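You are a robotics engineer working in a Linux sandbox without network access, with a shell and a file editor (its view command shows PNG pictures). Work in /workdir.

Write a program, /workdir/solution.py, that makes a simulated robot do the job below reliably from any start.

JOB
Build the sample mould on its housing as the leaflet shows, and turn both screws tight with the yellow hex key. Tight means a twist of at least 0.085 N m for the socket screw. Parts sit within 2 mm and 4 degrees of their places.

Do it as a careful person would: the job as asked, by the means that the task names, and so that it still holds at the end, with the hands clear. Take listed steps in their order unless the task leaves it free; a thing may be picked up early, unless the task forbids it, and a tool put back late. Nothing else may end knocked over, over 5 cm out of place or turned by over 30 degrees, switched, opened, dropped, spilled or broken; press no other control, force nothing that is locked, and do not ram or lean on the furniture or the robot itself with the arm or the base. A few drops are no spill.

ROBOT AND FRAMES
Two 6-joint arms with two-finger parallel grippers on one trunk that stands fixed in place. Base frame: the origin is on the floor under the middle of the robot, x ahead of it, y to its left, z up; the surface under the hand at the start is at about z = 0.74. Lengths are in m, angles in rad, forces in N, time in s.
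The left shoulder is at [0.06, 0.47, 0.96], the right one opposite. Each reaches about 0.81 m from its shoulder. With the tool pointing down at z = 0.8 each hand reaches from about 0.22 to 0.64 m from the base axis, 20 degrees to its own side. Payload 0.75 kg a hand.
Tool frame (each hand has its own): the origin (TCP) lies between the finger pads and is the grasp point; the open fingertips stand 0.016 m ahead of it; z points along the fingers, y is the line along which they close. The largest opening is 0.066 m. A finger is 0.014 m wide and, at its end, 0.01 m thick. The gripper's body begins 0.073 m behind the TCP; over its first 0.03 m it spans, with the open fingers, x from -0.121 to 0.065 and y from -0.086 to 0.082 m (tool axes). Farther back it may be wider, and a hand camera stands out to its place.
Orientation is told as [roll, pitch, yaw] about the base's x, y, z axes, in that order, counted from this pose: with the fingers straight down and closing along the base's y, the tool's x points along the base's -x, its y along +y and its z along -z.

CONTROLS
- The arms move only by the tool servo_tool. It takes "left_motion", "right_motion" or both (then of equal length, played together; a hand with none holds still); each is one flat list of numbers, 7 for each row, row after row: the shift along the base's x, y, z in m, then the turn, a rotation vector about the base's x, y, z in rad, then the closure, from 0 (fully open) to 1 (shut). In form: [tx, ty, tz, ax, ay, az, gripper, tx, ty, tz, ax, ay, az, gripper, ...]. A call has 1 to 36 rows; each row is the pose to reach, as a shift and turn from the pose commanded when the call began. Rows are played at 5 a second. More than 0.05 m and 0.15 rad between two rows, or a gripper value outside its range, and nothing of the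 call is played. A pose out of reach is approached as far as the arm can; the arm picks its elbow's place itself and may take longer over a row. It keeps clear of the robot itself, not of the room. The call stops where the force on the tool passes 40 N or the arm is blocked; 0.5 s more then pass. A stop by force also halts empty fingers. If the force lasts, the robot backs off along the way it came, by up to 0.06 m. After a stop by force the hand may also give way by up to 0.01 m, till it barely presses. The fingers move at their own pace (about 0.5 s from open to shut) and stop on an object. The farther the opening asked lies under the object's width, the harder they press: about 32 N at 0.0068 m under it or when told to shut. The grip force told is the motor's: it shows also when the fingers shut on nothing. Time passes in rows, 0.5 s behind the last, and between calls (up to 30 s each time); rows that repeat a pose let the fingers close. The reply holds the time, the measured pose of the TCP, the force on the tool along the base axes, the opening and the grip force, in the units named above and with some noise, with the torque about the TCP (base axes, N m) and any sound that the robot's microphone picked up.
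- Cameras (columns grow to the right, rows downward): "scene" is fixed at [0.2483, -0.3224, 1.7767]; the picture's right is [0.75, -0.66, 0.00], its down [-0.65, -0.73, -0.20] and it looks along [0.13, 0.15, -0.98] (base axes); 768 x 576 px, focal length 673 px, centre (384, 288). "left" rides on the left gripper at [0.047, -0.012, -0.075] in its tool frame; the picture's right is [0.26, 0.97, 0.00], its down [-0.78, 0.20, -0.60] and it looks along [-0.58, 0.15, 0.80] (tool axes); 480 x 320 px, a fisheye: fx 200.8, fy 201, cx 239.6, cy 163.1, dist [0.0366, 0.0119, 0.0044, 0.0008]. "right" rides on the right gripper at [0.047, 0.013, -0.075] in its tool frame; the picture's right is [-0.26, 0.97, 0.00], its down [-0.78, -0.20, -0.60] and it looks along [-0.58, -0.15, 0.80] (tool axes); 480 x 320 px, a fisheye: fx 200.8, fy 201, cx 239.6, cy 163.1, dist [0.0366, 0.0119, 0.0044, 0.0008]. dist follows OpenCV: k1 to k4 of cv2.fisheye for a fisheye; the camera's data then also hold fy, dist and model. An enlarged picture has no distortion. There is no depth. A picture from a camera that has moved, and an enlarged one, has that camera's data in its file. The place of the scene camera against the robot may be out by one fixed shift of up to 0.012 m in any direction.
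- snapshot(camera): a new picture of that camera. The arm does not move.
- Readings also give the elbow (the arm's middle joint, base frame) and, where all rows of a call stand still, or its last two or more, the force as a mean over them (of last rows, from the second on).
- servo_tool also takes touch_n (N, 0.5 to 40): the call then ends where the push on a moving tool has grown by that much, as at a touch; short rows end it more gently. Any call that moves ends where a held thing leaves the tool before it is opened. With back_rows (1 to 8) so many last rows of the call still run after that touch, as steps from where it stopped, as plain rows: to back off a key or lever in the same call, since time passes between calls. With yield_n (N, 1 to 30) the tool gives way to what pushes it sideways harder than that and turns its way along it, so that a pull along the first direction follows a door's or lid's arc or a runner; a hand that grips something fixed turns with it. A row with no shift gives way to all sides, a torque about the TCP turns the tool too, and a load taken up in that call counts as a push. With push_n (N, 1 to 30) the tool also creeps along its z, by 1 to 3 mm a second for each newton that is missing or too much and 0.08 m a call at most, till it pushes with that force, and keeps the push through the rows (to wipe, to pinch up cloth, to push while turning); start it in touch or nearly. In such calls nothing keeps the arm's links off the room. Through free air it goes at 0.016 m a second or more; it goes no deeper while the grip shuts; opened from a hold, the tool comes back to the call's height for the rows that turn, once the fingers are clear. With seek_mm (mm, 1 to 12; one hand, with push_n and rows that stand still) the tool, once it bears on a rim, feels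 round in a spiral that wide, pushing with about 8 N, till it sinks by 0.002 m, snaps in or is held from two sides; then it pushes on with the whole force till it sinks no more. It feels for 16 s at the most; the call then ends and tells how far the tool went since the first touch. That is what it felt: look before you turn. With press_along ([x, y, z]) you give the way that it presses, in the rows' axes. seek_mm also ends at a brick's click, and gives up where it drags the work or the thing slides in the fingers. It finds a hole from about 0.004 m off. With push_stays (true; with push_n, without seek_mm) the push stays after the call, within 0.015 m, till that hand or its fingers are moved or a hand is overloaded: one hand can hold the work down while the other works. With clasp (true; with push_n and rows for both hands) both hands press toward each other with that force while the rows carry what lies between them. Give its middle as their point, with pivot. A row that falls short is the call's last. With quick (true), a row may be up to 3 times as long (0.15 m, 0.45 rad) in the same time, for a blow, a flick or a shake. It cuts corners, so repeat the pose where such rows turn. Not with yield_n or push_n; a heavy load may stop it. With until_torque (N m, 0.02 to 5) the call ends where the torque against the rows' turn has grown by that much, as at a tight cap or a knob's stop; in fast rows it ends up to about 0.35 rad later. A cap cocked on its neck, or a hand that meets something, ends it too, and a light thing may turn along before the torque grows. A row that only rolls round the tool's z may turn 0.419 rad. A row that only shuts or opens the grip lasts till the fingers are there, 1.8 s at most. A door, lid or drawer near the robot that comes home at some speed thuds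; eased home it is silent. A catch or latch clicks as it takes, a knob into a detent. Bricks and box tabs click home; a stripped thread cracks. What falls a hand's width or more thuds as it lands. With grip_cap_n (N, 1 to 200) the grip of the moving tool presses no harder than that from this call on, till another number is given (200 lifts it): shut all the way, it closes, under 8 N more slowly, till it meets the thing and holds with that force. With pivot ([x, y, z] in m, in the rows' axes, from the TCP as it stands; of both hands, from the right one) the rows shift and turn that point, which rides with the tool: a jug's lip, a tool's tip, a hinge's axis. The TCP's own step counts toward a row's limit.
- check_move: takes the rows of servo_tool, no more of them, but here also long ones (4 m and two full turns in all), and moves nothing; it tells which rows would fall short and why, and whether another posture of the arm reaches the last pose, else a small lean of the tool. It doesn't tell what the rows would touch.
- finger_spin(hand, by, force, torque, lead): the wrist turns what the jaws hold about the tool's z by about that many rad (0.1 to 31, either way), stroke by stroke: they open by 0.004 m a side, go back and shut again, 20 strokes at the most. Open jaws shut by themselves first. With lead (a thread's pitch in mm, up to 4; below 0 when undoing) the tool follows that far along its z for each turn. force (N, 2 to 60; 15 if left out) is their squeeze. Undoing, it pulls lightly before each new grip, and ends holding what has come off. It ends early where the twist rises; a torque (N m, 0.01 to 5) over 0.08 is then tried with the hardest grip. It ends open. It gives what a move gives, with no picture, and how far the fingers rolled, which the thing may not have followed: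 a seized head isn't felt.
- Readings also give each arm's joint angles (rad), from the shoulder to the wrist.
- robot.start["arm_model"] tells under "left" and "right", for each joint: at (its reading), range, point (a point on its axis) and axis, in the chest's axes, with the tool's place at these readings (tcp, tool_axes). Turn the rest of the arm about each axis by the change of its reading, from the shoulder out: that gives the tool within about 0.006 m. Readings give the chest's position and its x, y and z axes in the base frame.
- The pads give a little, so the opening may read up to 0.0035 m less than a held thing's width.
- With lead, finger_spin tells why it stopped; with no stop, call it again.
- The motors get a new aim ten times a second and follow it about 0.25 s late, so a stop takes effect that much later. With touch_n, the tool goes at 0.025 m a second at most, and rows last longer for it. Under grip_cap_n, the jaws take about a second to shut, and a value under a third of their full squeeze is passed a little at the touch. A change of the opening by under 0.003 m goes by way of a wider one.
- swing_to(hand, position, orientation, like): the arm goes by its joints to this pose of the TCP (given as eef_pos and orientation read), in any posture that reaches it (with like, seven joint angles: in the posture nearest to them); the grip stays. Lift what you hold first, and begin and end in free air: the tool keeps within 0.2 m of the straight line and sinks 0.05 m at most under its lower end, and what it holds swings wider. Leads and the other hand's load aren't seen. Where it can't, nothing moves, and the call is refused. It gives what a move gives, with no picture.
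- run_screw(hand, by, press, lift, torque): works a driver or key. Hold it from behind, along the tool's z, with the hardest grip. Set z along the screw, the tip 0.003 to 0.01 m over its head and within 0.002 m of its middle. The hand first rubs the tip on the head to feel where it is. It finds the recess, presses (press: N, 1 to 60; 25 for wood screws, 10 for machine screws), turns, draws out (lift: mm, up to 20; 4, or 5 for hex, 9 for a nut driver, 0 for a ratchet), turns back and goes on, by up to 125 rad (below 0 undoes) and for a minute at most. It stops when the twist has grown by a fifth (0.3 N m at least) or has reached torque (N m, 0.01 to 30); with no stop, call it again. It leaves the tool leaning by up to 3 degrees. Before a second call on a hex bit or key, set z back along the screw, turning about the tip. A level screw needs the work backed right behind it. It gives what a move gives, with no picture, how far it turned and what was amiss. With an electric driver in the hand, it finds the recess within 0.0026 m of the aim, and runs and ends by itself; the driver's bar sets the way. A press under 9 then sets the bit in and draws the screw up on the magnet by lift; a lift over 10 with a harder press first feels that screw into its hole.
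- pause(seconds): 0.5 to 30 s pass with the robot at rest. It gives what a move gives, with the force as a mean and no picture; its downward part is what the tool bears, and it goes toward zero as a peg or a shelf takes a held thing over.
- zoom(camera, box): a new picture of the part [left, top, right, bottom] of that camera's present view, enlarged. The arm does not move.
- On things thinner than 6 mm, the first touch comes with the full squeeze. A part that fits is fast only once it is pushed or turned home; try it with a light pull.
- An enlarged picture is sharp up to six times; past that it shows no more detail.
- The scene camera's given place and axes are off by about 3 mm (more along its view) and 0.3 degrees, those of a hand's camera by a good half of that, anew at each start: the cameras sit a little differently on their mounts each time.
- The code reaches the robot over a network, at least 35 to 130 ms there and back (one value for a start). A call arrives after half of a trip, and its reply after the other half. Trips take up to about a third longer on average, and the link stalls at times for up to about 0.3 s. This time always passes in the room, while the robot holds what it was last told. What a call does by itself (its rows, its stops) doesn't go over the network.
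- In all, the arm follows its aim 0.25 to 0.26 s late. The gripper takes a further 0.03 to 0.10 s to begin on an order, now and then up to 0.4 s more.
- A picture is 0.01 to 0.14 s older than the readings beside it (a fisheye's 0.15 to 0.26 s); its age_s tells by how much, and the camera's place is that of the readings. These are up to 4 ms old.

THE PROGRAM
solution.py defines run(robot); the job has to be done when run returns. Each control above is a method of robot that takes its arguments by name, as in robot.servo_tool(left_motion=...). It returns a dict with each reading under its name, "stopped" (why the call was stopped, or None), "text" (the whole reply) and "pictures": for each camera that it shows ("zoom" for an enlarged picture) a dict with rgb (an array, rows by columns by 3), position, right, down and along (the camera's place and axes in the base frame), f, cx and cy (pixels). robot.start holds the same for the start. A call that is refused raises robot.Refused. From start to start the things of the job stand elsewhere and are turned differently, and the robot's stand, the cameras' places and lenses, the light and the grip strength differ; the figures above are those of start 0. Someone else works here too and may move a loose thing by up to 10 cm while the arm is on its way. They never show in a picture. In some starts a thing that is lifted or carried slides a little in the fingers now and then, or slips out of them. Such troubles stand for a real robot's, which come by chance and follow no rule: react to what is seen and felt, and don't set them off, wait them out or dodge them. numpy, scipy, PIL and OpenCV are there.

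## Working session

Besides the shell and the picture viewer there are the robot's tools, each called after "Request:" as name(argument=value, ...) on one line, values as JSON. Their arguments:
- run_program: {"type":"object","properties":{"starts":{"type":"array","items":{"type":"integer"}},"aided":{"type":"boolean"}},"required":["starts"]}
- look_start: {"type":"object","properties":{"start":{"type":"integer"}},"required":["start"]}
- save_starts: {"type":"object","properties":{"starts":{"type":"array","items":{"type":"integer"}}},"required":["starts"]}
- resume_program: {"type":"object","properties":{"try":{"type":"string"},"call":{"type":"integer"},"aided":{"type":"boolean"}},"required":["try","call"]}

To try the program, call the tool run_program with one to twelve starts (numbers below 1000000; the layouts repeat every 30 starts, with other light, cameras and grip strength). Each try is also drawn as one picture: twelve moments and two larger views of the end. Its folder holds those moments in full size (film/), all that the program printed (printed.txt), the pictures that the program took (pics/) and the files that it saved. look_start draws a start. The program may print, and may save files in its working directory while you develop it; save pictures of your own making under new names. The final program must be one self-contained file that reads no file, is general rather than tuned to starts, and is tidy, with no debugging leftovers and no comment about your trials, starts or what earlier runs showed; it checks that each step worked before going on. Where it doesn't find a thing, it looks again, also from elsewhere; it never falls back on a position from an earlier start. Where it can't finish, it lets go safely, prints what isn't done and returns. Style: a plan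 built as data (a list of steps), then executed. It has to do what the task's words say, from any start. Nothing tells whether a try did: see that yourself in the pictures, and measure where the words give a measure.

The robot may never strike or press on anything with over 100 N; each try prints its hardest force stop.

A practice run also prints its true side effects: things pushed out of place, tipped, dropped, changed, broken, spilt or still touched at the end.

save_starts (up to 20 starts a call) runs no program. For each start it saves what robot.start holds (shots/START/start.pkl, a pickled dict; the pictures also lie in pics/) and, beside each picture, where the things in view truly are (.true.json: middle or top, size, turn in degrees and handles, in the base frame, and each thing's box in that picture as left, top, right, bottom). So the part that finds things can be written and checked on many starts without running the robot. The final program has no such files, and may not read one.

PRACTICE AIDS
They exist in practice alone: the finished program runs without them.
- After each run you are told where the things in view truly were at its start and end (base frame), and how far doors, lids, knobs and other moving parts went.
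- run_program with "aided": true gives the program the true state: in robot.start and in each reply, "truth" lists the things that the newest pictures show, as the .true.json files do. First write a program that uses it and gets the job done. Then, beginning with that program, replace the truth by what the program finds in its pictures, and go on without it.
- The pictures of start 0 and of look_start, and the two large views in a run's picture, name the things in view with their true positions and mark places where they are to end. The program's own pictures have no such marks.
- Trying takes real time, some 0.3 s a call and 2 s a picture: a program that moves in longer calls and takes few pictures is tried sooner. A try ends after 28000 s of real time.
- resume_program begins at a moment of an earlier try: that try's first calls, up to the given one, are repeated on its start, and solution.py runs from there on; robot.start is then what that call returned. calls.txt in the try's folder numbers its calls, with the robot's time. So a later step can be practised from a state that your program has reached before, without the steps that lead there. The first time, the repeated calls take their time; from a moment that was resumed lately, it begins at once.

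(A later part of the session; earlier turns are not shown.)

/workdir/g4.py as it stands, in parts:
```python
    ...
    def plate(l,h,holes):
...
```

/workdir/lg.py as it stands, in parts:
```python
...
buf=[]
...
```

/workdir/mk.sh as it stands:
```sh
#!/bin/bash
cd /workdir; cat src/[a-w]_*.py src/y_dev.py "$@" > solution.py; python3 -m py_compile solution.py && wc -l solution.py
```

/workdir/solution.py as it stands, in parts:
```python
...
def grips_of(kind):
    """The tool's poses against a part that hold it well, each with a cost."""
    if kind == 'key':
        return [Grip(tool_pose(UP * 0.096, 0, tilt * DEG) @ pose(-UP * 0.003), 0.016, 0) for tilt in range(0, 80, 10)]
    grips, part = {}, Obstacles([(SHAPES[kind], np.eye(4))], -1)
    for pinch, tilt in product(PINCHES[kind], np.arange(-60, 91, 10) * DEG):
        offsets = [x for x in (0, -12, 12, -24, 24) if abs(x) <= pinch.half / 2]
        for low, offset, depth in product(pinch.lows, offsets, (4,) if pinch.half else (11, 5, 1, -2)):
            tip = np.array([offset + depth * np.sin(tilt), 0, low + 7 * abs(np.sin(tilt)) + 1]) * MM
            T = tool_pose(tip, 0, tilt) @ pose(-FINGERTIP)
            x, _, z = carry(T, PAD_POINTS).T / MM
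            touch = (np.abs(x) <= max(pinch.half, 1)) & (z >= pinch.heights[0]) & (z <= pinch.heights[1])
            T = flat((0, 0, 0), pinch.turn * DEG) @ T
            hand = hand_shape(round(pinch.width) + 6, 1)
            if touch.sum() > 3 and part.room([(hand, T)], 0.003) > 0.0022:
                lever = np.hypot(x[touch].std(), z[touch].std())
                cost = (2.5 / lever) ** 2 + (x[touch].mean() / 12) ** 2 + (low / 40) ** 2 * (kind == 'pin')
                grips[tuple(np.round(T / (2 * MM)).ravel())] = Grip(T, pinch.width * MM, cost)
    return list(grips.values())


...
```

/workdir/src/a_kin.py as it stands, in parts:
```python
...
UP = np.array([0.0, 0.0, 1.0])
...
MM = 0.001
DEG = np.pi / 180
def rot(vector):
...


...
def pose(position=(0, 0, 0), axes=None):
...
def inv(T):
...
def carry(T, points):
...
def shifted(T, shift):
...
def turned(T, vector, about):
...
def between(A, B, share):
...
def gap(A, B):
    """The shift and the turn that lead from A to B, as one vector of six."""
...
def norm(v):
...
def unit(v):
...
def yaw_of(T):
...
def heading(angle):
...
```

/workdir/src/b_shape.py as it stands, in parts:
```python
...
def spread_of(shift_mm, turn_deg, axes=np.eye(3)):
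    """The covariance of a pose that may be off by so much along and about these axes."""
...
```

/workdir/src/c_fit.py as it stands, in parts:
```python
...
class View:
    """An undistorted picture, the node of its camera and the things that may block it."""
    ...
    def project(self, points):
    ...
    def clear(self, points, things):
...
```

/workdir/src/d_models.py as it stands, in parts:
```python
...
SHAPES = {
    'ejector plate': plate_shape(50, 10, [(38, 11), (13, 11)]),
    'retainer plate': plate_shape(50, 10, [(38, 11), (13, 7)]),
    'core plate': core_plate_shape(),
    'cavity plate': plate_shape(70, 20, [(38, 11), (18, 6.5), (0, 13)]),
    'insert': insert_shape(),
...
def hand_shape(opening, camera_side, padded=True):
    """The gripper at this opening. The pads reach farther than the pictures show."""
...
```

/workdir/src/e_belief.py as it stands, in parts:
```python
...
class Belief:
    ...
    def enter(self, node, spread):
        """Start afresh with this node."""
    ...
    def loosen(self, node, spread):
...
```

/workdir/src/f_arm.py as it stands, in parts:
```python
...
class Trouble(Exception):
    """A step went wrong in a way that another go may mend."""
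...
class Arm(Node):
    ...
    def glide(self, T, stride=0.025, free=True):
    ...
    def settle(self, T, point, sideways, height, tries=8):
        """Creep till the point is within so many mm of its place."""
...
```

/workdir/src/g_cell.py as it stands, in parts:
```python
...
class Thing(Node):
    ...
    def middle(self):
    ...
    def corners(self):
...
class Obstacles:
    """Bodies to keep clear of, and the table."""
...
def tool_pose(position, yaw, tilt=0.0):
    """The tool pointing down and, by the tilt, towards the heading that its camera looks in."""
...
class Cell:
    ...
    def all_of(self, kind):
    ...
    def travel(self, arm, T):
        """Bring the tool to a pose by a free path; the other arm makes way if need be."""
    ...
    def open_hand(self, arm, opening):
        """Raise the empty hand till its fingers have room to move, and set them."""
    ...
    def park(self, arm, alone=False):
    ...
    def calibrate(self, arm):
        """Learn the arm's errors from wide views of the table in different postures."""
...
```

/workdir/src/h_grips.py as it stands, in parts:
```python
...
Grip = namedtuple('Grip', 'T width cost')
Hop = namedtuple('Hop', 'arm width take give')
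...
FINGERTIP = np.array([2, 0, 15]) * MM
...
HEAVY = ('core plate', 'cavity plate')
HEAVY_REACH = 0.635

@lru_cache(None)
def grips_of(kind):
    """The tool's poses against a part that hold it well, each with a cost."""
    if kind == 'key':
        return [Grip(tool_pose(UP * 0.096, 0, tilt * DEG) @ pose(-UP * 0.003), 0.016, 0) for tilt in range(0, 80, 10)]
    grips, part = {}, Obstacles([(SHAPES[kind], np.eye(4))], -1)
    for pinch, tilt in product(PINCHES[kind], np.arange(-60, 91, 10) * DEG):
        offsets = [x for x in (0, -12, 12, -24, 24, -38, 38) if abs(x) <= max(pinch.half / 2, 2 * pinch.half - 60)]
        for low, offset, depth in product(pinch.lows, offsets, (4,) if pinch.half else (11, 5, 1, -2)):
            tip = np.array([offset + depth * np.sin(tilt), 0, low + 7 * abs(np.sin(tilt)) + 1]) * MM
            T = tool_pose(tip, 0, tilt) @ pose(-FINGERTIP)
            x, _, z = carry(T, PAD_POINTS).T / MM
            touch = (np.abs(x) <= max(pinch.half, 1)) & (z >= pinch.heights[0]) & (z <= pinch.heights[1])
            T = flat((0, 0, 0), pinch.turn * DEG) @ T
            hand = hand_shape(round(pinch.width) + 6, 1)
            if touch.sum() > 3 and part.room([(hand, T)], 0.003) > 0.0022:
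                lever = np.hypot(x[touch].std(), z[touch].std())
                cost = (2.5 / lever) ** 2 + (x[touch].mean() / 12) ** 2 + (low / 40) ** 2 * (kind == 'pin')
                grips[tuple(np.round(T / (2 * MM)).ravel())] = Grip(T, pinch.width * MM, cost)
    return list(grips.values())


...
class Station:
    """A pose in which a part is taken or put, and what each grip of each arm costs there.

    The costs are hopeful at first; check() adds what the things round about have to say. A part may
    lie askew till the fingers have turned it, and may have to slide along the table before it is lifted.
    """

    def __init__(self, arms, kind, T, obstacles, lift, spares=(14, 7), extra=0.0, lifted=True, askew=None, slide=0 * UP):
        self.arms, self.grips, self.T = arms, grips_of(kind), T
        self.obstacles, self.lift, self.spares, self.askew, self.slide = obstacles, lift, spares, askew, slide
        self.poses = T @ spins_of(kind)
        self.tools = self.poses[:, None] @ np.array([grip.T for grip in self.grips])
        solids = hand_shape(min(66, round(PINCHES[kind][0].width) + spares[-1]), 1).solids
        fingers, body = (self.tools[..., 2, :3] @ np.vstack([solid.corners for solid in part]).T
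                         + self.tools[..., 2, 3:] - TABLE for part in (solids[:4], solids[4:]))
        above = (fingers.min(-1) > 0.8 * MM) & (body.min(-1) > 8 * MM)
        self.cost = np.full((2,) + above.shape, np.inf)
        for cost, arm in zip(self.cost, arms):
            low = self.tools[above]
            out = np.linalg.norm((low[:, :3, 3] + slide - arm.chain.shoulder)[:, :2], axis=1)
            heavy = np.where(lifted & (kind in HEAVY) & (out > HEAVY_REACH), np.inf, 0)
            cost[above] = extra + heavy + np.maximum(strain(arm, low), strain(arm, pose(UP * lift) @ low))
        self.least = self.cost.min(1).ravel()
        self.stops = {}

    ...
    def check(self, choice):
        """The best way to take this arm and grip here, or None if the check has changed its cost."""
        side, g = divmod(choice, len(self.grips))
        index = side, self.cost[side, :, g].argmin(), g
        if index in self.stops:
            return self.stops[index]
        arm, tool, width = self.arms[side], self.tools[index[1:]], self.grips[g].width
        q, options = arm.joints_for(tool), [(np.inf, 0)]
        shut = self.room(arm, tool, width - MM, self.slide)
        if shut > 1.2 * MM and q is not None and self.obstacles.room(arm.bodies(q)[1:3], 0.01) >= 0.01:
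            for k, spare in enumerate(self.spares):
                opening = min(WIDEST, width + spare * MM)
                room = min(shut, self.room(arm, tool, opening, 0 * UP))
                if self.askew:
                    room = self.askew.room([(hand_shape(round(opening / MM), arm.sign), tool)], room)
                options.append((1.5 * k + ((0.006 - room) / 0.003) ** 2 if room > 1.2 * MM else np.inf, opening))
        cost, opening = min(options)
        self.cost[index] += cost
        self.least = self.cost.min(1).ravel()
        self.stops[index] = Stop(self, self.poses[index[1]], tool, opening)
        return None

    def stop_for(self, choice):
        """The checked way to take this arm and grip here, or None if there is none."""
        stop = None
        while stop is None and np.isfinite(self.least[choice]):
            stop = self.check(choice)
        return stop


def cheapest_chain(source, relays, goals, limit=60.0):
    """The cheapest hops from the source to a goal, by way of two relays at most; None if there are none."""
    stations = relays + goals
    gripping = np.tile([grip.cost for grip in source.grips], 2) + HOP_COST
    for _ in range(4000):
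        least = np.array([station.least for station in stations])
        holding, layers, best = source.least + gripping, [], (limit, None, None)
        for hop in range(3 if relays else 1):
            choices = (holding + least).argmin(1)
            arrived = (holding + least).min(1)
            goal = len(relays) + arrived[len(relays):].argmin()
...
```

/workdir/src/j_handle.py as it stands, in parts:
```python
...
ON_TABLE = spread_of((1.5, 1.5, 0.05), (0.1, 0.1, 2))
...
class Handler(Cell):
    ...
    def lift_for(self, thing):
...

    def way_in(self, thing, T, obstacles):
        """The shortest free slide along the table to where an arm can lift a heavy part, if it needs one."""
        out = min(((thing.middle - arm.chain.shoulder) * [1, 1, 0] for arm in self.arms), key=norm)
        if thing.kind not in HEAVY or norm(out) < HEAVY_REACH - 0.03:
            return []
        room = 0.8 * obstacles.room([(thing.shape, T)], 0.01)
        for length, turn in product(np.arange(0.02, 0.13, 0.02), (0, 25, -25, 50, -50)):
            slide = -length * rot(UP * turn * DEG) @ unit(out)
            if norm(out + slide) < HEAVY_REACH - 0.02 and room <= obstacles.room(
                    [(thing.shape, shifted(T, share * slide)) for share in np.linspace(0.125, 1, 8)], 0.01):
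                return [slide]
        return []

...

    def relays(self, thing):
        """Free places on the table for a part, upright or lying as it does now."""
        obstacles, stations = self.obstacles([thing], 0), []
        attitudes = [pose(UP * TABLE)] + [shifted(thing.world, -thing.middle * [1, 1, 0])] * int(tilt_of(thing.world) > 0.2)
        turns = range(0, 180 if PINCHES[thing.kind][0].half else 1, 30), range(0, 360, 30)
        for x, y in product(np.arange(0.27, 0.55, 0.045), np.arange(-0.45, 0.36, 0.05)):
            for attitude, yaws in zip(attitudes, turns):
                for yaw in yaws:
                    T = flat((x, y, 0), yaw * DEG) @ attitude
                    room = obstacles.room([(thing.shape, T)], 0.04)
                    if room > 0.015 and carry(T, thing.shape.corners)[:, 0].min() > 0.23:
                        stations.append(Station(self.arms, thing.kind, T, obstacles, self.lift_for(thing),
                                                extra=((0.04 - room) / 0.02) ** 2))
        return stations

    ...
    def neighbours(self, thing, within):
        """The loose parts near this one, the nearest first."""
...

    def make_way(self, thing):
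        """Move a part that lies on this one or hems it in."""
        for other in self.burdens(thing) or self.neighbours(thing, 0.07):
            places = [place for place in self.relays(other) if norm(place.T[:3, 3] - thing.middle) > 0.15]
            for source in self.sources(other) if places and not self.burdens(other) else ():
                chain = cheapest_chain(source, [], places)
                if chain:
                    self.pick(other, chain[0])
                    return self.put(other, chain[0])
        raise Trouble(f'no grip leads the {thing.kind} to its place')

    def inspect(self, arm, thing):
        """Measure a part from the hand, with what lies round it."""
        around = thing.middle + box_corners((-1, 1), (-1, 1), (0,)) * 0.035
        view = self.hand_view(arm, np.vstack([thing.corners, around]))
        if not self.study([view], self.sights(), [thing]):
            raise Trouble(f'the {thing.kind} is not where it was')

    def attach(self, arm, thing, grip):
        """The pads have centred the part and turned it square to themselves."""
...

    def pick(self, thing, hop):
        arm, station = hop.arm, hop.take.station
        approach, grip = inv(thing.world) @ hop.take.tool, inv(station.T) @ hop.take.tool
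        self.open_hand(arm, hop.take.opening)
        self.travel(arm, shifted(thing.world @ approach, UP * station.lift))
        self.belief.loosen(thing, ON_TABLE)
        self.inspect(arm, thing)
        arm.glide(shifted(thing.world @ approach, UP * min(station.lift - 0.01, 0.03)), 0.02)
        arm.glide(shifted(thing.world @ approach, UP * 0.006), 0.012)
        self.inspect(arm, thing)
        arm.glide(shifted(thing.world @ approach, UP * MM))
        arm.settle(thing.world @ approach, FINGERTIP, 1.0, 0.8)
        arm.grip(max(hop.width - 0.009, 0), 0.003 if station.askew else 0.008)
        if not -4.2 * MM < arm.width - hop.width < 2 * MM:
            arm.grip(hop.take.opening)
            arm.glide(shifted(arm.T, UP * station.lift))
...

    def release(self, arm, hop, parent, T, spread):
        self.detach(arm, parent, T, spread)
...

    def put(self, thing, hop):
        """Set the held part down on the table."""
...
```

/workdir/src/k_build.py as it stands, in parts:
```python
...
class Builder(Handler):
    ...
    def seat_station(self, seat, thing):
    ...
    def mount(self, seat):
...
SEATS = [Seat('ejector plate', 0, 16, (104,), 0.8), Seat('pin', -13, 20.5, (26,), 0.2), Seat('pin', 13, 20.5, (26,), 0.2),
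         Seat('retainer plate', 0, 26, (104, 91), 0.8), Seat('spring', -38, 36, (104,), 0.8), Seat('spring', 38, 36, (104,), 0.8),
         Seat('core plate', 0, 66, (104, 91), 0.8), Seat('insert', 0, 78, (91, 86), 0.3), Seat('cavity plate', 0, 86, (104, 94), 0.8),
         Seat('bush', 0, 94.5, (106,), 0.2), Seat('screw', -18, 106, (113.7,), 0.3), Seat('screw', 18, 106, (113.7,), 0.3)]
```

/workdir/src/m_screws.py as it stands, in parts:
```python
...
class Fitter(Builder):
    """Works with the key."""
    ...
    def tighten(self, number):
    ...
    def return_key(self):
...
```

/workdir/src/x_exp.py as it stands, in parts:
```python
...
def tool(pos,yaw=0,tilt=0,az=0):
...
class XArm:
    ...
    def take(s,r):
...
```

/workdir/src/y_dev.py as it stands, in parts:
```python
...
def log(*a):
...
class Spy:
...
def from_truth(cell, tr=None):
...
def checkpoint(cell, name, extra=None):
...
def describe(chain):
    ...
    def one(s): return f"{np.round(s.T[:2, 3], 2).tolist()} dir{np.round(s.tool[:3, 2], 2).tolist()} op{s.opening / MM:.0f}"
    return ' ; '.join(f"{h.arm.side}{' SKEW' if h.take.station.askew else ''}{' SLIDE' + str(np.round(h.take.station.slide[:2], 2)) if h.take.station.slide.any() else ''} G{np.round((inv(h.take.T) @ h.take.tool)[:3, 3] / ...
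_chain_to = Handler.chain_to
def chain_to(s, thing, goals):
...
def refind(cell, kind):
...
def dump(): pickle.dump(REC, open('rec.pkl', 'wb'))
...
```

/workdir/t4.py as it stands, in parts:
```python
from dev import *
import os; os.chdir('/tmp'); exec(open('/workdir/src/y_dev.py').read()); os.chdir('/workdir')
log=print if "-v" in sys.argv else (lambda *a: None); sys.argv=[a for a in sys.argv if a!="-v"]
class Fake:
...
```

```bash
cd /workdir; python3 - <<'EOF'
p='src/h_grips.py'; s=open(p).read()
s=s.replace("offsets = [x for x in (0, -12, 12, -24, 24, -38, 38) if abs(x) <= max(pinch.half / 2, 2 * pinch.half - 60)]","offsets = [x for x in (0, -12, 12, -24, 24) if abs(x) <= pinch.half / 2]")
s=s.replace('''@lru_cache(None)
def spins_of(kind):''','''@lru_cache(None)
def rakes_of(kind, quarter):
    """The tool's poses with both fingertips behind one side of a plate."""
    rakes, part = [], Obstacles([(SHAPES[kind], np.eye(4))], -1)
    opening = 50 if quarter % 2 else 20
    hand = hand_shape(opening, 1)
    for yaw, tilt in product((0, np.pi), np.arange(-40, 51, 10) * DEG):
        T = tool_pose((0, 0, 0), yaw + quarter * np.pi / 2, tilt)
        T[2, 3] = SHAPES[kind].corners[:, 2].max() - 7 * MM - carry(T, hand.solids[1].corners)[:, 2].min()
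        while part.room([(hand, T)], 0.003) < 0.003:
            T = shifted(T, heading(quarter * np.pi / 2) * MM)
        rakes.append(Grip(T, opening * MM, 2 * tilt ** 2))
    return rakes


@lru_cache(None)
def spins_of(kind):''')
s=s.replace('''    The costs are hopeful at first; check() adds what the things round about have to say. A part may
    lie askew till the fingers have turned it, and may have to slide along the table before it is lifted.
''','''    The costs are hopeful at first; check() adds what the things round about have to say.
    The hand may slide along the table before it lifts. With rakes for grips, it only pushes.
''')
s=s.replace('''extra=0.0, lifted=True, askew=None, slide=0 * UP):
        self.arms, self.grips, self.T = arms, grips_of(kind), T
        self.obstacles, self.lift, self.spares, self.askew, self.slide = obstacles, lift, spares, askew, slide
        self.poses = T @ spins_of(kind)''','''extra=0.0, lifted=True, slide=0 * UP, rakes=None):
        self.arms, self.grips, self.T = arms, rakes or grips_of(kind), T
        self.obstacles, self.lift, self.spares, self.slide = obstacles, lift, spares, slide
        self.poses = T[None] if rakes else T @ spins_of(kind)''')
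s=s.replace('''                if self.askew:
                    room = self.askew.room([(hand_shape(round(opening / MM), arm.sign), tool)], room)
''','')
s=s.replace('''            stop = self.check(choice)
        return stop
''','''            stop = self.check(choice)
        return stop

    def best(self):
        """The lowest cost of a grip here, and its hop."""
        while True:
            costs = self.least + np.tile([grip.cost for grip in self.grips], 2)
            side, g = divmod(costs.argmin(), len(self.grips))
            if costs.min() == np.inf:
                return np.inf, None
            stop = self.check(costs.argmin())
            if stop:
                return costs.min(), Hop(self.arms[side], self.grips[g].width, stop, stop)
''')
open(p,'w').write(s)

p='src/j_handle.py'; s=open(p).read()
old=s[s.index("    def way_in(self"):s.index("    def relays(self")]
new='''    def slides_freely(self, thing, slide):
        obstacles = self.obstacles([thing], 0)
        way = [(thing.shape, shifted(thing.world, share * slide)) for share in np.linspace(0.125, 1, 8)]
        return obstacles.room(way, 0.01) >= 0.7 * obstacles.room([(thing.shape, thing.world)], 0.01) - 0.5 * MM

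    def sources(self, thing):
        """The ways to take a part: as it lies or, if it is too heavy to lift out there, drawn nearer first."""
        where = self.arms, thing.kind, thing.world, self.obstacles([thing], 0), self.lift_for(thing)
        yield Station(*where)
        out = min(((thing.middle - arm.chain.shoulder) * [1, 1, 0] for arm in self.arms), key=norm)
        if thing.kind in HEAVY and norm(out) > HEAVY_REACH - 0.02:
            for length, turn in product(np.arange(0.02, 0.13, 0.02), (0, 25, -25, 50, -50)):
                slide = -length * rot(UP * turn * DEG) @ unit(out)
                if norm(out + slide) < HEAVY_REACH - 0.02 and self.slides_freely(thing, slide):
                    yield Station(*where, slide=slide)
                    return

'''
s=s.replace(old,new)
old=s[s.index("    def make_way(self"):s.index("    def inspect(self")]
new='''    def best_shove(self, thing):
        """The push that most cheaply brings a plate to where it can be gripped, or None."""
        obstacles, lift, best = self.obstacles([thing], 0), self.lift_for(thing), (np.inf, None)
        for quarter, length in product(range(4), (0.03, 0.055, 0.08, 0.11, 0.14)):
            slide = -length * heading(yaw_of(thing.world) + quarter * np.pi / 2)
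            if self.slides_freely(thing, slide):
                cost, hop = Station(self.arms, thing.kind, thing.world, obstacles, lift, (0,), lifted=False,
                                    slide=slide, rakes=rakes_of(thing.kind, quarter)).best()
                if hop:
                    cost += Station(self.arms, thing.kind, shifted(thing.world, slide), obstacles, lift).best()[0]
                    best = min(best, (cost + 30 * length, hop), key=lambda option: option[0])
        return best[1]

    def make_way(self, thing):
        """Shove a plate that can't be gripped, or move a part that lies on it or hems it in."""
        burdens = self.burdens(thing)
        hop = self.best_shove(thing) if 'plate' in thing.kind and not burdens else None
        if hop:
            return self.shove(thing, hop)
        for other in burdens or self.neighbours(thing, 0.09):
            places = [place for place in self.relays(other) if norm(place.T[:3, 3] - thing.middle) > 0.15]
            for source in self.sources(other) if places and not self.burdens(other) else ():
                chain = cheapest_chain(source, [], places)
                if chain:
                    self.pick(other, chain[0])
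                    return self.put(other, chain[0])
        raise Trouble(f'no grip leads the {thing.kind} to its place')

'''
s=s.replace(old,new)
old=s[s.index("    def pick(self"):s.index("    def release(self")]
new='''    def reach_for(self, thing, hop):
        """Bring the fingers to their place at a part; return that place in the part's axes."""
        arm, station = hop.arm, hop.take.station
        grip = inv(station.T) @ hop.take.tool
        self.open_hand(arm, hop.take.opening)
        self.travel(arm, shifted(thing.world @ grip, UP * station.lift))
        self.belief.loosen(thing, ON_TABLE)
        self.inspect(arm, thing)
        arm.glide(shifted(thing.world @ grip, UP * min(station.lift - 0.01, 0.03)), 0.02)
        arm.glide(shifted(thing.world @ grip, UP * 0.006), 0.012)
        self.inspect(arm, thing)
        arm.glide(shifted(thing.world @ grip, UP * MM))
        arm.settle(thing.world @ grip, FINGERTIP, 1.0, 0.8)
        return grip

    def shove(self, thing, hop):
        arm, station = hop.arm, hop.take.station
        grip = self.reach_for(thing, hop)
        arm.glide(shifted(arm.T, station.slide), 0.01, free=False)
        thing.T = shifted(thing.T, (gap(thing.T @ grip, arm.T)[:3] - 0.003 * unit(station.slide)) * [1, 1, 0])
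        self.belief.enter(thing, spread_of((4, 4, 0.05), (0.1, 0.1, 4)))
        arm.glide(shifted(arm.T, UP * station.lift), 0.015)
        self.inspect(arm, thing)

    def pick(self, thing, hop):
        arm, station = hop.arm, hop.take.station
        grip = self.reach_for(thing, hop)
        arm.grip(max(hop.width - 0.009, 0))
        if not -4.2 * MM < arm.width - hop.width < 2 * MM:
            arm.grip(hop.take.opening)
            arm.glide(shifted(arm.T, UP * station.lift))
            raise Trouble(f'the {arm.side} hand missed the {thing.kind}')
        self.attach(arm, thing, grip)
        if station.slide.any():
            arm.glide(shifted(arm.T, station.slide + UP * MM), 0.01, free=False)
        arm.glide(shifted(arm.T, UP * min(station.lift, 0.04)), 0.015)
        self.inspect(arm, thing)

'''
s=s.replace(old,new)
open(p,'w').write(s)
p='src/y_dev.py'; s=open(p).read()
s=s.replace("{' SKEW' if h.take.station.askew else ''}","")
open(p,'w').write(s)
EOF
cat > t7.py <<'EOF'
from t4 import *
for n in map(int,sys.argv[1:]):
    cell=Fitter(Fake(n)); from_truth(cell); out=[]
    for seat in SEATS:
        th=[t for t in cell.all_of(seat.kind) if t.parent is None]
        if not th: continue
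        t0=time.process_time()
        if seat.kind not in ('pin','screw','spring'):
            c=cell.chain_to(th[0],cell.seat_station(seat,th[0])); pre=''
            if not c and 'plate' in seat.kind:
                h=cell.best_shove(th[0])
                if h:
                    pre=f'shove{np.round(h.take.station.slide[:2],2)}{h.arm.side[0]}t{np.arccos(-h.take.tool[2,2])/DEG:.0f} '; th[0].T=shifted(th[0].T,h.take.station.slide); c=cell.chain_to(th[0],cell.seat_station(seat,th[0]))
            out.append(seat.kind[:4]+':'+pre+('NONE' if not c else ''.join(h.arm.side[0] for h in c)+('S' if c[0].take.station.slide.any() else ''))+f'({time.process_time()-t0:.0f})')
        th[0].parent=cell.housing; th[0].T=pose(np.array([seat.x,0,seat.z])*MM)
    print(n,' '.join(out),flush=True)
EOF
export OMP_NUM_THREADS=1; (python3 t7.py 3 11 13 0 > /tmp/a.txt 2>&1 &  python3 t7.py 14 16 10 > /tmp/b.txt 2>&1; wait); cat /tmp/a.txt /tmp/b.txt
```

```text
3 ejec:lr(2) reta:lr(2) core:shove[-0.1   0.04]lt40 lr(5) inse:r(1) cavi:r(0) bush:r(1)
11 ejec:lr(1) reta:shove[-0.11 -0.  ]lt40 lr(3) core:lr(2) inse:r(0) cavi:r(0) bush:r(0)
13 ejec:lr(1) reta:lr(2) core:shove[-0.08  0.08]lt40 lr(2) inse:r(0) cavi:r(0) bush:r(0)
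0 ejec:r(1) reta:NONE(1) core:r(0) inse:r(0) cavi:r(0) bush:r(0)
14 ejec:lr(2) reta:rr(1) core:lr(2) inse:r(0) cavi:r(0) bush:r(0)
16 ejec:NONE(6) reta:r(1) core:lr(2) inse:r(0) cavi:r(0) bush:r(0)
10 ejec:lr(2) reta:r(0) core:lrS(2) inse:r(0) cavi:r(0) bush:r(1)
```

```bash
cd /workdir; cat > t8.py <<'EOF'
from t4 import *
ims=[]
for n,k in ((0,3),(16,0)):
    cell=Fitter(Fake(n)); from_truth(cell)
    for seat in SEATS[:k]:
        th=[t for t in cell.all_of(seat.kind) if t.parent is None]
        if th: th[0].parent=cell.housing; th[0].T=pose(np.array([seat.x,0,seat.z])*MM)
    seat=SEATS[k]; th=cell.all_of(seat.kind)[0]
    print(n,seat.kind,th.middle,round(yaw_of(th.world)/DEG),'rad',[round(norm((th.middle-a.chain.shoulder)[:2]),3) for a in cell.arms],'neigh',[(t.kind,np.round(t.middle[:2],2).tolist()) for t in cell.neighbours(th,.09)])
    ob=cell.obstacles([th],0)
    for quarter in range(4):
        o=[]
        for length in (0.03, 0.055, 0.08, 0.11, 0.14):
            slide = -length * heading(yaw_of(th.world) + quarter * np.pi / 2)
            o.append((int(cell.slides_freely(th,slide)),round(Station(cell.arms, th.kind, th.world, ob, .026, (0,), lifted=False,slide=slide, rakes=rakes_of(th.kind, quarter)).best()[0],1),round(Station(cell.arms, th.kind, shifted(th.world, slide), ob, .026).best()[0],1)))
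        print('  ',np.round(unit(slide)[:2],1),' '.join('%d/%.0f/%.0f'%x for x in o))
    v=View(cell.overview,cell.scene); c=v.project(th.middle)[0].astype(int); ims.append(Image.fromarray(v.rgb.astype(np.uint8)).crop((c[0]-100,c[1]-75,c[0]+100,c[1]+75)).resize((500,375),Image.BICUBIC))
W=Image.new('RGB',(1000,375)); W.paste(ims[0],(0,0)); W.paste(ims[1],(500,0)); W.save('v/a.png')
EOF
OMP_NUM_THREADS=1 python3 t8.py
```

```text
0 retainer plate [0.592 0.051 0.745] -87 rad [0.677, 0.745] neigh [('core plate', [0.46, 0.03])]
   [-0.1  1. ] 1/inf/13 1/inf/6 1/inf/4 1/inf/3 1/inf/2
   [-1.  -0.1] 1/inf/6 1/inf/9 0/inf/inf 0/inf/inf 0/inf/inf
   [ 0.1 -1. ] 1/5/inf 0/5/inf 0/5/inf 0/5/inf 0/5/inf
   [1.  0.1] 1/4/inf 1/4/inf 1/4/inf 1/4/inf 0/4/inf
16 ejector plate [ 0.273 -0.018  0.745] -103 rad [0.532, 0.5] neigh [('pin', [0.33, 0.0]), ('pin', [0.33, -0.03]), ('retainer plate', [0.42, -0.04])]
   [0.2 1. ] 1/inf/inf 1/inf/1 1/inf/0 1/inf/0 1/inf/0
   [-1.   0.2] 1/inf/inf 0/inf/inf 0/inf/inf 0/inf/inf 0/inf/inf
   [-0.2 -1. ] 1/0/inf 1/1/inf 1/4/inf 1/inf/inf 1/inf/inf
   [ 1.  -0.2] 0/0/inf 0/inf/5 0/inf/inf 0/inf/inf 0/inf/inf
```

```bash
cd /workdir; python3 - <<'EOF'
p='src/h_grips.py'; s=open(p).read()
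s=s.replace('''def rakes_of(kind, quarter):
    """The tool's poses with both fingertips behind one side of a plate."""''','''def rakes_of(kind, quarter, skew):
    """The tool's poses with both fingertips behind one side of a plate, square to it but for the skew."""''')
s=s.replace('''    opening = 50 if quarter % 2 else 20
    hand = hand_shape(opening, 1)
''','''    opening, angle = 44 if quarter % 2 else 20, quarter * np.pi / 2 + skew * DEG
    hand = hand_shape(opening, 1)
''')
s=s.replace("yaw + quarter * np.pi / 2, tilt)","yaw + angle, tilt)").replace("heading(quarter * np.pi / 2) * MM)","heading(angle) * MM)")
open(p,'w').write(s)
p='src/j_handle.py'; s=open(p).read()
old=s[s.index("    def best_shove(self"):s.index("    def make_way(self")]
new='''    def best_shove(self, thing):
        """The push that most cheaply brings a plate to where it can be gripped, and the plate's pose after it."""
        obstacles, lift, best = self.obstacles([thing], 0), self.lift_for(thing), (np.inf, None, None)
        for quarter, skew, length in product(range(4), (0, 20, -20), (0.03, 0.055, 0.08, 0.11, 0.14)):
            way = -heading(yaw_of(thing.world) + quarter * np.pi / 2 + skew * DEG)
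            end = shifted(turned(thing.world, UP * skew * DEG, thing.middle), length * way)
            if self.slides_freely(thing, end):
                slide = (length + 0.003 + abs(skew) * 0.0005) * way
                cost, hop = Station(self.arms, thing.kind, thing.world, obstacles, lift, (0,), lifted=False,
                                    slide=slide, rakes=rakes_of(thing.kind, quarter, skew)).best()
                if hop:
                    cost += Station(self.arms, thing.kind, end, obstacles, lift).best()[0] + 30 * length + abs(skew) / 4
                    best = min(best, (cost, hop, end), key=lambda option: option[0])
        return best[1:]

'''
s=s.replace(old,new)
s=s.replace('''        hop = self.best_shove(thing) if 'plate' in thing.kind and not burdens else None
        if hop:
            return self.shove(thing, hop)''','''        hop, end = self.best_shove(thing) if 'plate' in thing.kind and not burdens else (None, None)
        if hop:
            return self.shove(thing, hop, end)''')
s=s.replace('''    def slides_freely(self, thing, slide):
        obstacles = self.obstacles([thing], 0)
        way = [(thing.shape, shifted(thing.world, share * slide)) for share in np.linspace(0.125, 1, 8)]''','''    def slides_freely(self, thing, end):
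        obstacles = self.obstacles([thing], 0)
        way = [(thing.shape, between(thing.world, end, share)) for share in np.linspace(0.125, 1, 8)]''')
s=s.replace("self.slides_freely(thing, slide):\n                    yield","self.slides_freely(thing, shifted(thing.world, slide)):\n                    yield")
s=s.replace('''    def shove(self, thing, hop):
        arm, station = hop.arm, hop.take.station
        grip = self.reach_for(thing, hop)
        arm.glide(shifted(arm.T, station.slide), 0.01, free=False)
        thing.T = shifted(thing.T, (gap(thing.T @ grip, arm.T)[:3] - 0.003 * unit(station.slide)) * [1, 1, 0])
        self.belief.enter(thing, spread_of((4, 4, 0.05), (0.1, 0.1, 4)))''','''    def shove(self, thing, hop, end):
        arm, station = hop.arm, hop.take.station
        self.reach_for(thing, hop)
        arm.glide(shifted(arm.T, station.slide), 0.01, free=False)
        thing.T = end
        self.belief.enter(thing, spread_of((6, 6, 0.05), (0.1, 0.1, 6)))''')
open(p,'w').write(s)
EOF
python3 - <<'EOF'
p='/workdir/t7.py'; s=open(p).read()
s=s.replace("h=cell.best_shove(th[0])","h,end=cell.best_shove(th[0])").replace("th[0].T=shifted(th[0].T,h.take.station.slide)","th[0].T=end")
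s=s.replace("    for seat in SEATS:","    if n==16: cell.things=[t for t in cell.things if t.kind!='pin']\n    for seat in SEATS:")
open(p,'w').write(s)
EOF
export OMP_NUM_THREADS=1; (python3 t7.py 3 0 > /tmp/a.txt 2>&1 &  python3 t7.py 16 11 > /tmp/b.txt 2>&1; wait); cat /tmp/a.txt /tmp/b.txt
cat > e17.py <<'EOF'
def run(robot):
    cell=Fitter(Spy(robot))
    try:
        L,R=cell.arms
        from_truth(cell)
        cell.park(R); cell.park(L); cell.robot.snapshot(camera='scene'); cell.things.clear(); from_truth(cell,cell.robot.truth)
        cell.calibrate(L); cell.park(L); cell.calibrate(R)
        checkpoint(cell,'0')
        for k,seat in enumerate(SEATS[6:]):
            log('#####',seat.kind)
            try: cell.mount(seat)
            except Trouble as e:
                if 'not where' not in str(e) or L.held or R.held: raise
                log('TROUBLE',e); refind(cell,seat.kind); cell.mount(seat)
            checkpoint(cell,str(k+1))
        cell.tighten(0); checkpoint(cell,'t'); cell.return_key()
        cell.park(R); cell.park(L)
    except Trouble as e:
        log('TROUBLE',e); print('TROUBLE',e)
    dump()
EOF
./mk.sh e17.py
```

```text
3 ejec:lr(2) reta:lr(1) core:shove[-0.11  0.04]lt40 lr(11) inse:r(1) cavi:r(0) bush:r(1)
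0 ejec:r(1) reta:shove[ 0.02 -0.04]lt30 lr(7) core:r(0) inse:r(0) cavi:r(0) bush:r(0)
16 ejec:lr(3) reta:r(1) core:lr(2) inse:r(1) cavi:r(0) bush:r(0)
11 ejec:lr(1) reta:shove[-0.11 -0.  ]lt40 lr(6) core:lr(1) inse:r(0) cavi:r(0) bush:r(0)
2056 solution.py
```

Request:
run_program(starts=[13,10,14,2], aided=true)

```text
start 13: the program ran to its end; ended at 96 s after 31 calls; force stops 0; side effects: none; picture: runs/026_start13/film.png
truly, at the start (base frame, m): ejector plate middle [0.336, 0.226, 0.745], turned -95.0 degrees; retainer plate middle [0.468, 0.239, 0.745], turned 65.0 degrees; core plate middle [0.568, 0.067, 0.75], turned 43.0 degrees; core insert middle [0.266, -0.136, 0.748], turned 144.0 degrees; cavity plate middle [0.361, -0.202, 0.75], turned -68.0 degrees; sprue bush middle [0.618, -0.237, 0.753], turned -63.0 degrees; ejector pin middle [0.33, 0.055, 0.78], turned -90.0 degrees; return spring middle [0.334, 0.217, 0.764], turned -135.0 degrees; ejector pin middle [0.33, 0.018, 0.78], turned -90.0 degrees; return spring middle [0.599, -0.159, 0.754], turned -139.0 degrees; socket screw middle [0.271, -0.446, 0.75], turned -26.0 degrees; socket screw middle [0.38, -0.301, 0.75], turned 152.0 degrees
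truly, at the end (base frame, m): ejector plate middle [0.336, 0.226, 0.745], turned -95.0 degrees; retainer plate middle [0.468, 0.239, 0.745], turned 65.0 degrees; core plate middle [0.614, 0.018, 0.75], turned 35.0 degrees; core insert middle [0.266, -0.136, 0.748], turned 144.0 degrees; cavity plate middle [0.361, -0.202, 0.75], turned -68.0 degrees; sprue bush middle [0.618, -0.237, 0.753], turned -63.0 degrees; ejector pin middle [0.33, 0.055, 0.78], turned -90.0 degrees; return spring middle [0.334, 0.217, 0.764], turned -135.0 degrees; ejector pin middle [0.33, 0.018, 0.78], turned -90.0 degrees; return spring middle [0.599, -0.159, 0.754], turned -139.0 degrees; socket screw middle [0.271, -0.446, 0.75], turned -26.0 degrees; socket screw middle [0.38, -0.301, 0.75], turned 152.0 degrees; t-handle hex key middle [0.42, -0.53, 0.796], turned -90.0 degrees
TROUBLE no grip leads the core plate to its place

start 10: the program ran to its end; ended at 531 s after 474 calls; force stops 0; side effects: md key is still touched; picture: runs/026_start10/film.png
truly, at the start (base frame, m): ejector plate middle [0.548, -0.024, 0.745], turned 152.0 degrees; retainer plate middle [0.358, 0.088, 0.745], turned -125.0 degrees; core plate middle [0.653, 0.117, 0.75], turned -174.0 degrees; core insert middle [0.481, -0.443, 0.748], turned -104.0 degrees; cavity plate middle [0.352, -0.452, 0.75], turned 115.0 degrees; sprue bush middle [0.298, -0.222, 0.753], turned -5.0 degrees; ejector pin middle [0.28, 0.005, 0.78], turned -90.0 degrees; return spring middle [0.566, 0.049, 0.754], turned -105.0 degrees; ejector pin middle [0.28, -0.032, 0.78], turned -90.0 degrees; return spring middle [0.333, 0.174, 0.754], turned -155.0 degrees; socket screw middle [0.547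, -0.477, 0.75], turned -11.0 degrees; socket screw middle [0.474, -0.339, 0.75], turned 99.0 degrees; t-handle hex key middle [0.37, -0.58, 0.796], turned -90.0 degrees
truly, at the end (base frame, m): ejector plate middle [0.548, -0.024, 0.745], turned 152.0 degrees; retainer plate middle [0.358, 0.088, 0.745], turned -125.0 degrees; core plate middle [0.45, -0.2, 0.816], turned 90.0 degrees; core insert middle [0.45, -0.2, 0.826], turned 90.0 degrees; cavity plate middle [0.45, -0.2, 0.836], turned 90.0 degrees; sprue bush middle [0.449, -0.2, 0.848], turned -90.0 degrees; ejector pin middle [0.28, 0.005, 0.78], turned -90.0 degrees; return spring middle [0.566, 0.049, 0.754], turned -105.0 degrees; ejector pin middle [0.28, -0.032, 0.78], turned -90.0 degrees; return spring middle [0.333, 0.174, 0.754], turned -155.0 degrees; socket screw middle [0.45, -0.182, 0.855], turned 105.0 degrees; socket screw middle [0.45, -0.218, 0.855], turned -121.0 degrees; t-handle hex key middle [0.451, -0.182, 0.917], turned -155.0 degrees; leaflet middle [0.758, -0.233, 0.873], turned -84.0 degrees
TROUBLE the key is not seen where it should be

start 14: the program ran to its end; ended at 119 s after 67 calls; force stops 0; side effects: md core on the floor; picture: runs/026_start14/film.png
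truly, at the start (base frame, m): ejector plate middle [0.412, 0.234, 0.745], turned -87.0 degrees; retainer plate middle [0.497, -0.033, 0.745], turned 37.0 degrees; core plate middle [0.595, 0.219, 0.75], turned 49.0 degrees; core insert middle [0.409, -0.243, 0.748], turned 1.0 degrees; cavity plate middle [0.594, -0.293, 0.75], turned 154.0 degrees; sprue bush middle [0.473, -0.127, 0.753], turned -66.0 degrees; ejector pin middle [0.43, 0.105, 0.78], turned -90.0 degrees; return spring middle [0.581, 0.041, 0.754], turned 13.0 degrees; ejector pin middle [0.43, 0.068, 0.78], turned -90.0 degrees; return spring middle [0.346, 0.207, 0.754], turned 100.0 degrees; socket screw middle [0.671, -0.49, 0.75], turned 74.0 degrees; socket screw middle [0.364, -0.507, 0.75], turned 144.0 degrees
truly, at the end (base frame, m): ejector plate middle [0.412, 0.234, 0.745], turned -87.0 degrees; retainer plate middle [0.497, -0.033, 0.745], turned 37.0 degrees; core plate middle [0.286, -0.043, 0.037], turned 138.0 degrees; core insert middle [0.409, -0.243, 0.748], turned 1.0 degrees; cavity plate middle [0.594, -0.293, 0.75], turned 154.0 degrees; sprue bush middle [0.473, -0.127, 0.753], turned -66.0 degrees; ejector pin middle [0.43, 0.105, 0.78], turned -90.0 degrees; return spring middle [0.581, 0.041, 0.754], turned 13.0 degrees; ejector pin middle [0.43, 0.068, 0.78], turned -90.0 degrees; return spring middle [0.346, 0.207, 0.754], turned 100.0 degrees; socket screw middle [0.671, -0.49, 0.75], turned 74.0 degrees; socket screw middle [0.364, -0.507, 0.75], turned 144.0 degrees
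TROUBLE no grip leads the core plate to its place

start 2: the program ran to its end; ended at 235 s after 193 calls; force stops 0; side effects: md insert is still touched; picture: runs/026_start2/film.png
truly, at the start (base frame, m): ejector plate middle [0.38, 0.257, 0.745], turned -25.0 degrees; retainer plate middle [0.386, 0.403, 0.745], turned -129.0 degrees; core plate middle [0.559, 0.147, 0.75], turned 75.0 degrees; core insert middle [0.563, -0.239, 0.748], turned 163.0 degrees; cavity plate middle [0.463, -0.124, 0.75], turned 103.0 degrees; sprue bush middle [0.259, 0.015, 0.753], turned -158.0 degrees; ejector pin middle [0.28, 0.305, 0.78], turned -90.0 degrees; return spring middle [0.384, 0.115, 0.754], turned 9.0 degrees; ejector pin middle [0.28, 0.268, 0.78], turned -90.0 degrees; return spring middle [0.558, 0.257, 0.754], turned -166.0 degrees; socket screw middle [0.21, 0.112, 0.75], turned 47.0 degrees; socket screw middle [0.399, -0.223, 0.75], turned 110.0 degrees; t-handle hex key middle [0.37, -0.28, 0.796], turned -90.0 degrees; leaflet middle [0.743, 0.23, 0.873], turned -88.0 degrees
truly, at the end (base frame, m): ejector plate middle [0.38, 0.257, 0.745], turned -25.0 degrees; retainer plate middle [0.386, 0.403, 0.745], turned -129.0 degrees; core plate middle [0.45, 0.1, 0.816], turned 90.0 degrees; core insert middle [0.45, 0.102, 0.835], turned -90.0 degrees; cavity plate middle [0.463, -0.124, 0.75], turned 103.0 degrees; sprue bush middle [0.259, 0.015, 0.753], turned -158.0 degrees; ejector pin middle [0.28, 0.305, 0.78], turned -90.0 degrees; return spring middle [0.384, 0.115, 0.754], turned 9.0 degrees; ejector pin middle [0.28, 0.268, 0.78], turned -90.0 degrees; return spring middle [0.558, 0.257, 0.754], turned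 -166.0 degrees; socket screw middle [0.21, 0.112, 0.75], turned 47.0 degrees; leaflet middle [0.743, 0.23, 0.873], turned -88.0 degrees; t-handle hex key middle [0.37, -0.28, 0.796], turned -90.0 degrees
TROUBLE the insert is not seen where it should be
```

```bash
cd /workdir; python3 lg.py 026_start14 14 | cut -c1-200; echo; python3 lg.py 026_start13 14 | cut -c1-200; tail -3 runs/026_start13/calls.txt | cut -c1-200
```

```text
[17 46s] fit Q=0.92 cpu=0.2 ?:0.92/156 | cam[0.4, -1.3, 0.8, 0.2, -0.1, -0.0]
[18 46s] fit Q=0.82 cpu=0.8 housing:0.76/331 screw r:0.86/122 retaine:0.75| housing[0.7, 0.6, -0.0, 0.0, -0.0, -0.0] screw r[-1.4, 0.0, 0.0, 0.0, -0.0, 0.0] right[-0.6, 3.2, -2.3, -1.6, -0.6, 2.9]
[21 51s] fit Q=0.83 cpu=0.8 housing:0.77/194 pin rac:0.74/114 screw r:0.85| right[4.3, 1.0, 0.7, 0.6, -0.2, -0.2]
[24 59s] fit Q=0.82 cpu=0.5 screw r:0.81/180 key sta:0.74/58 key:0.66/34 i| key sta[0.8, 0.2, -0.0, 0.0, 0.0, -0.0] key[-0.5, 0.3, -0.0, 0.8, 0.4, -1.7] screw[-0.2, 0.7, 0.0, -0.0, -0.0, -0.0] right[0
[24 59s] CHECKPOINT 0 24
[24 59s] ##### core plate
[24 59s] chain core plate cpu=1.9 left G[-2.0, 0.0, 28.0] [0.6, 0.22] dir[0.22, 0.26, -0.94] op64 -> [0.32, -0.05] dir[0.17, -0.3, -0.94] op64 ; right G[-7.0, 0.0, 22.0] [0.32, -0.05] dir[-0.38, 0.66,
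[28 71s] fit Q=0.86 cpu=0.2 core pl:0.86/543 | left[0.0, 0.0, 0.6, 0.1, 0.0, -0.0]
[35 76s] fit Q=0.83 cpu=0.1 core pl:0.83/569 |
[40 81s] grip left 41.0 -> 49.6 [ 0.08 -0.69 0.28 -0.17 0.09 -0.13]
[46 85s] fit Q=0.84 cpu=0.2 core pl:0.84/579 |
[50 98s] fit Q=0.84 cpu=0.5 housing:0.56/9 pin rac:0.84/46 screw r:0.81/73| left[-0.3, 0.2, 1.1, -0.1, 0.1, -0.0]
[55 102s] fit Q=0.83 cpu=0.4 pin rac:0.70/14 screw r:0.70/20 core pl:0.84/|
[59 106s] NOTE heard: thud
[59 106s] grip left 64.0 -> 63.6 [ 0.31 -0.31 0.19 -0.1 -0.17 -0.08]
[64 110s] fit Q=0.12 cpu=0.3 pin rac:0.81/26 core pl:0.07/546 |
[64 110s] TROUBLE the core plate is not where it was
[67 119s] refound core plate [0.286, -0.043, 0.037]
[67 119s] chain core plate cpu=0.0 none
[67 119s] TROUBLE no grip leads the core plate to its place

[17 45s] fit Q=0.94 cpu=0.2 ?:0.94/156 | cam[-0.4, 0.1, 0.6, 0.1, -0.1, -0.2]
[18 45s] fit Q=0.77 cpu=0.9 housing:0.70/368 pin rac:0.75/39 core pl:0.71/| bush[0.8, -0.2, -0.0, 0.0, -0.0, -0.1] spring[-0.2, 0.6, 0.0, 0.0, -0.0, -0.0] screw[-0.6, -0.2, 0.0, -0.0, 0.0, -0.0] right
[21 51s] fit Q=0.80 cpu=0.8 housing:0.78/380 pin rac:0.84/118 screw r:0.75| screw r[2.3, -0.7, -0.0, -0.0, -0.0, 0.1] right[1.4, -0.9, -0.2, -0.4, -0.1, 0.0]
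[24 59s] fit Q=0.82 cpu=0.4 housing:0.67/38 screw r:0.53/41 key sta:0.75/5| key sta[0.7, 0.0, -0.0, 0.0, 0.0, 0.0] key[-0.1, 0.2, -0.0, 0.5, 0.3, -1.4] right[-0.6, 1.2, -0.4, 0.1, 0.0, 0.1]
[24 59s] CHECKPOINT 0 24
[24 59s] ##### core plate
[24 59s] chain core plate cpu=0.0 none
[28 82s] fit Q=0.09 cpu=0.2 core pl:0.09/369 | core pl[-0.2, -2.2, 0.0, 0.0, -0.0, -0.4] left[-5.0, -1.8, 0.3, 0.2, -0.2, -0.0]
[28 82s] TROUBLE the core plate is not where it was
[31 96s] refound core plate [0.614, 0.018, 0.75]
[31 96s] chain core plate cpu=0.0 none
[31 96s] TROUBLE no grip leads the core plate to its place
29 90.3 s servo_tool
30 95.8 s servo_tool
31 95.8 s snapshot
```

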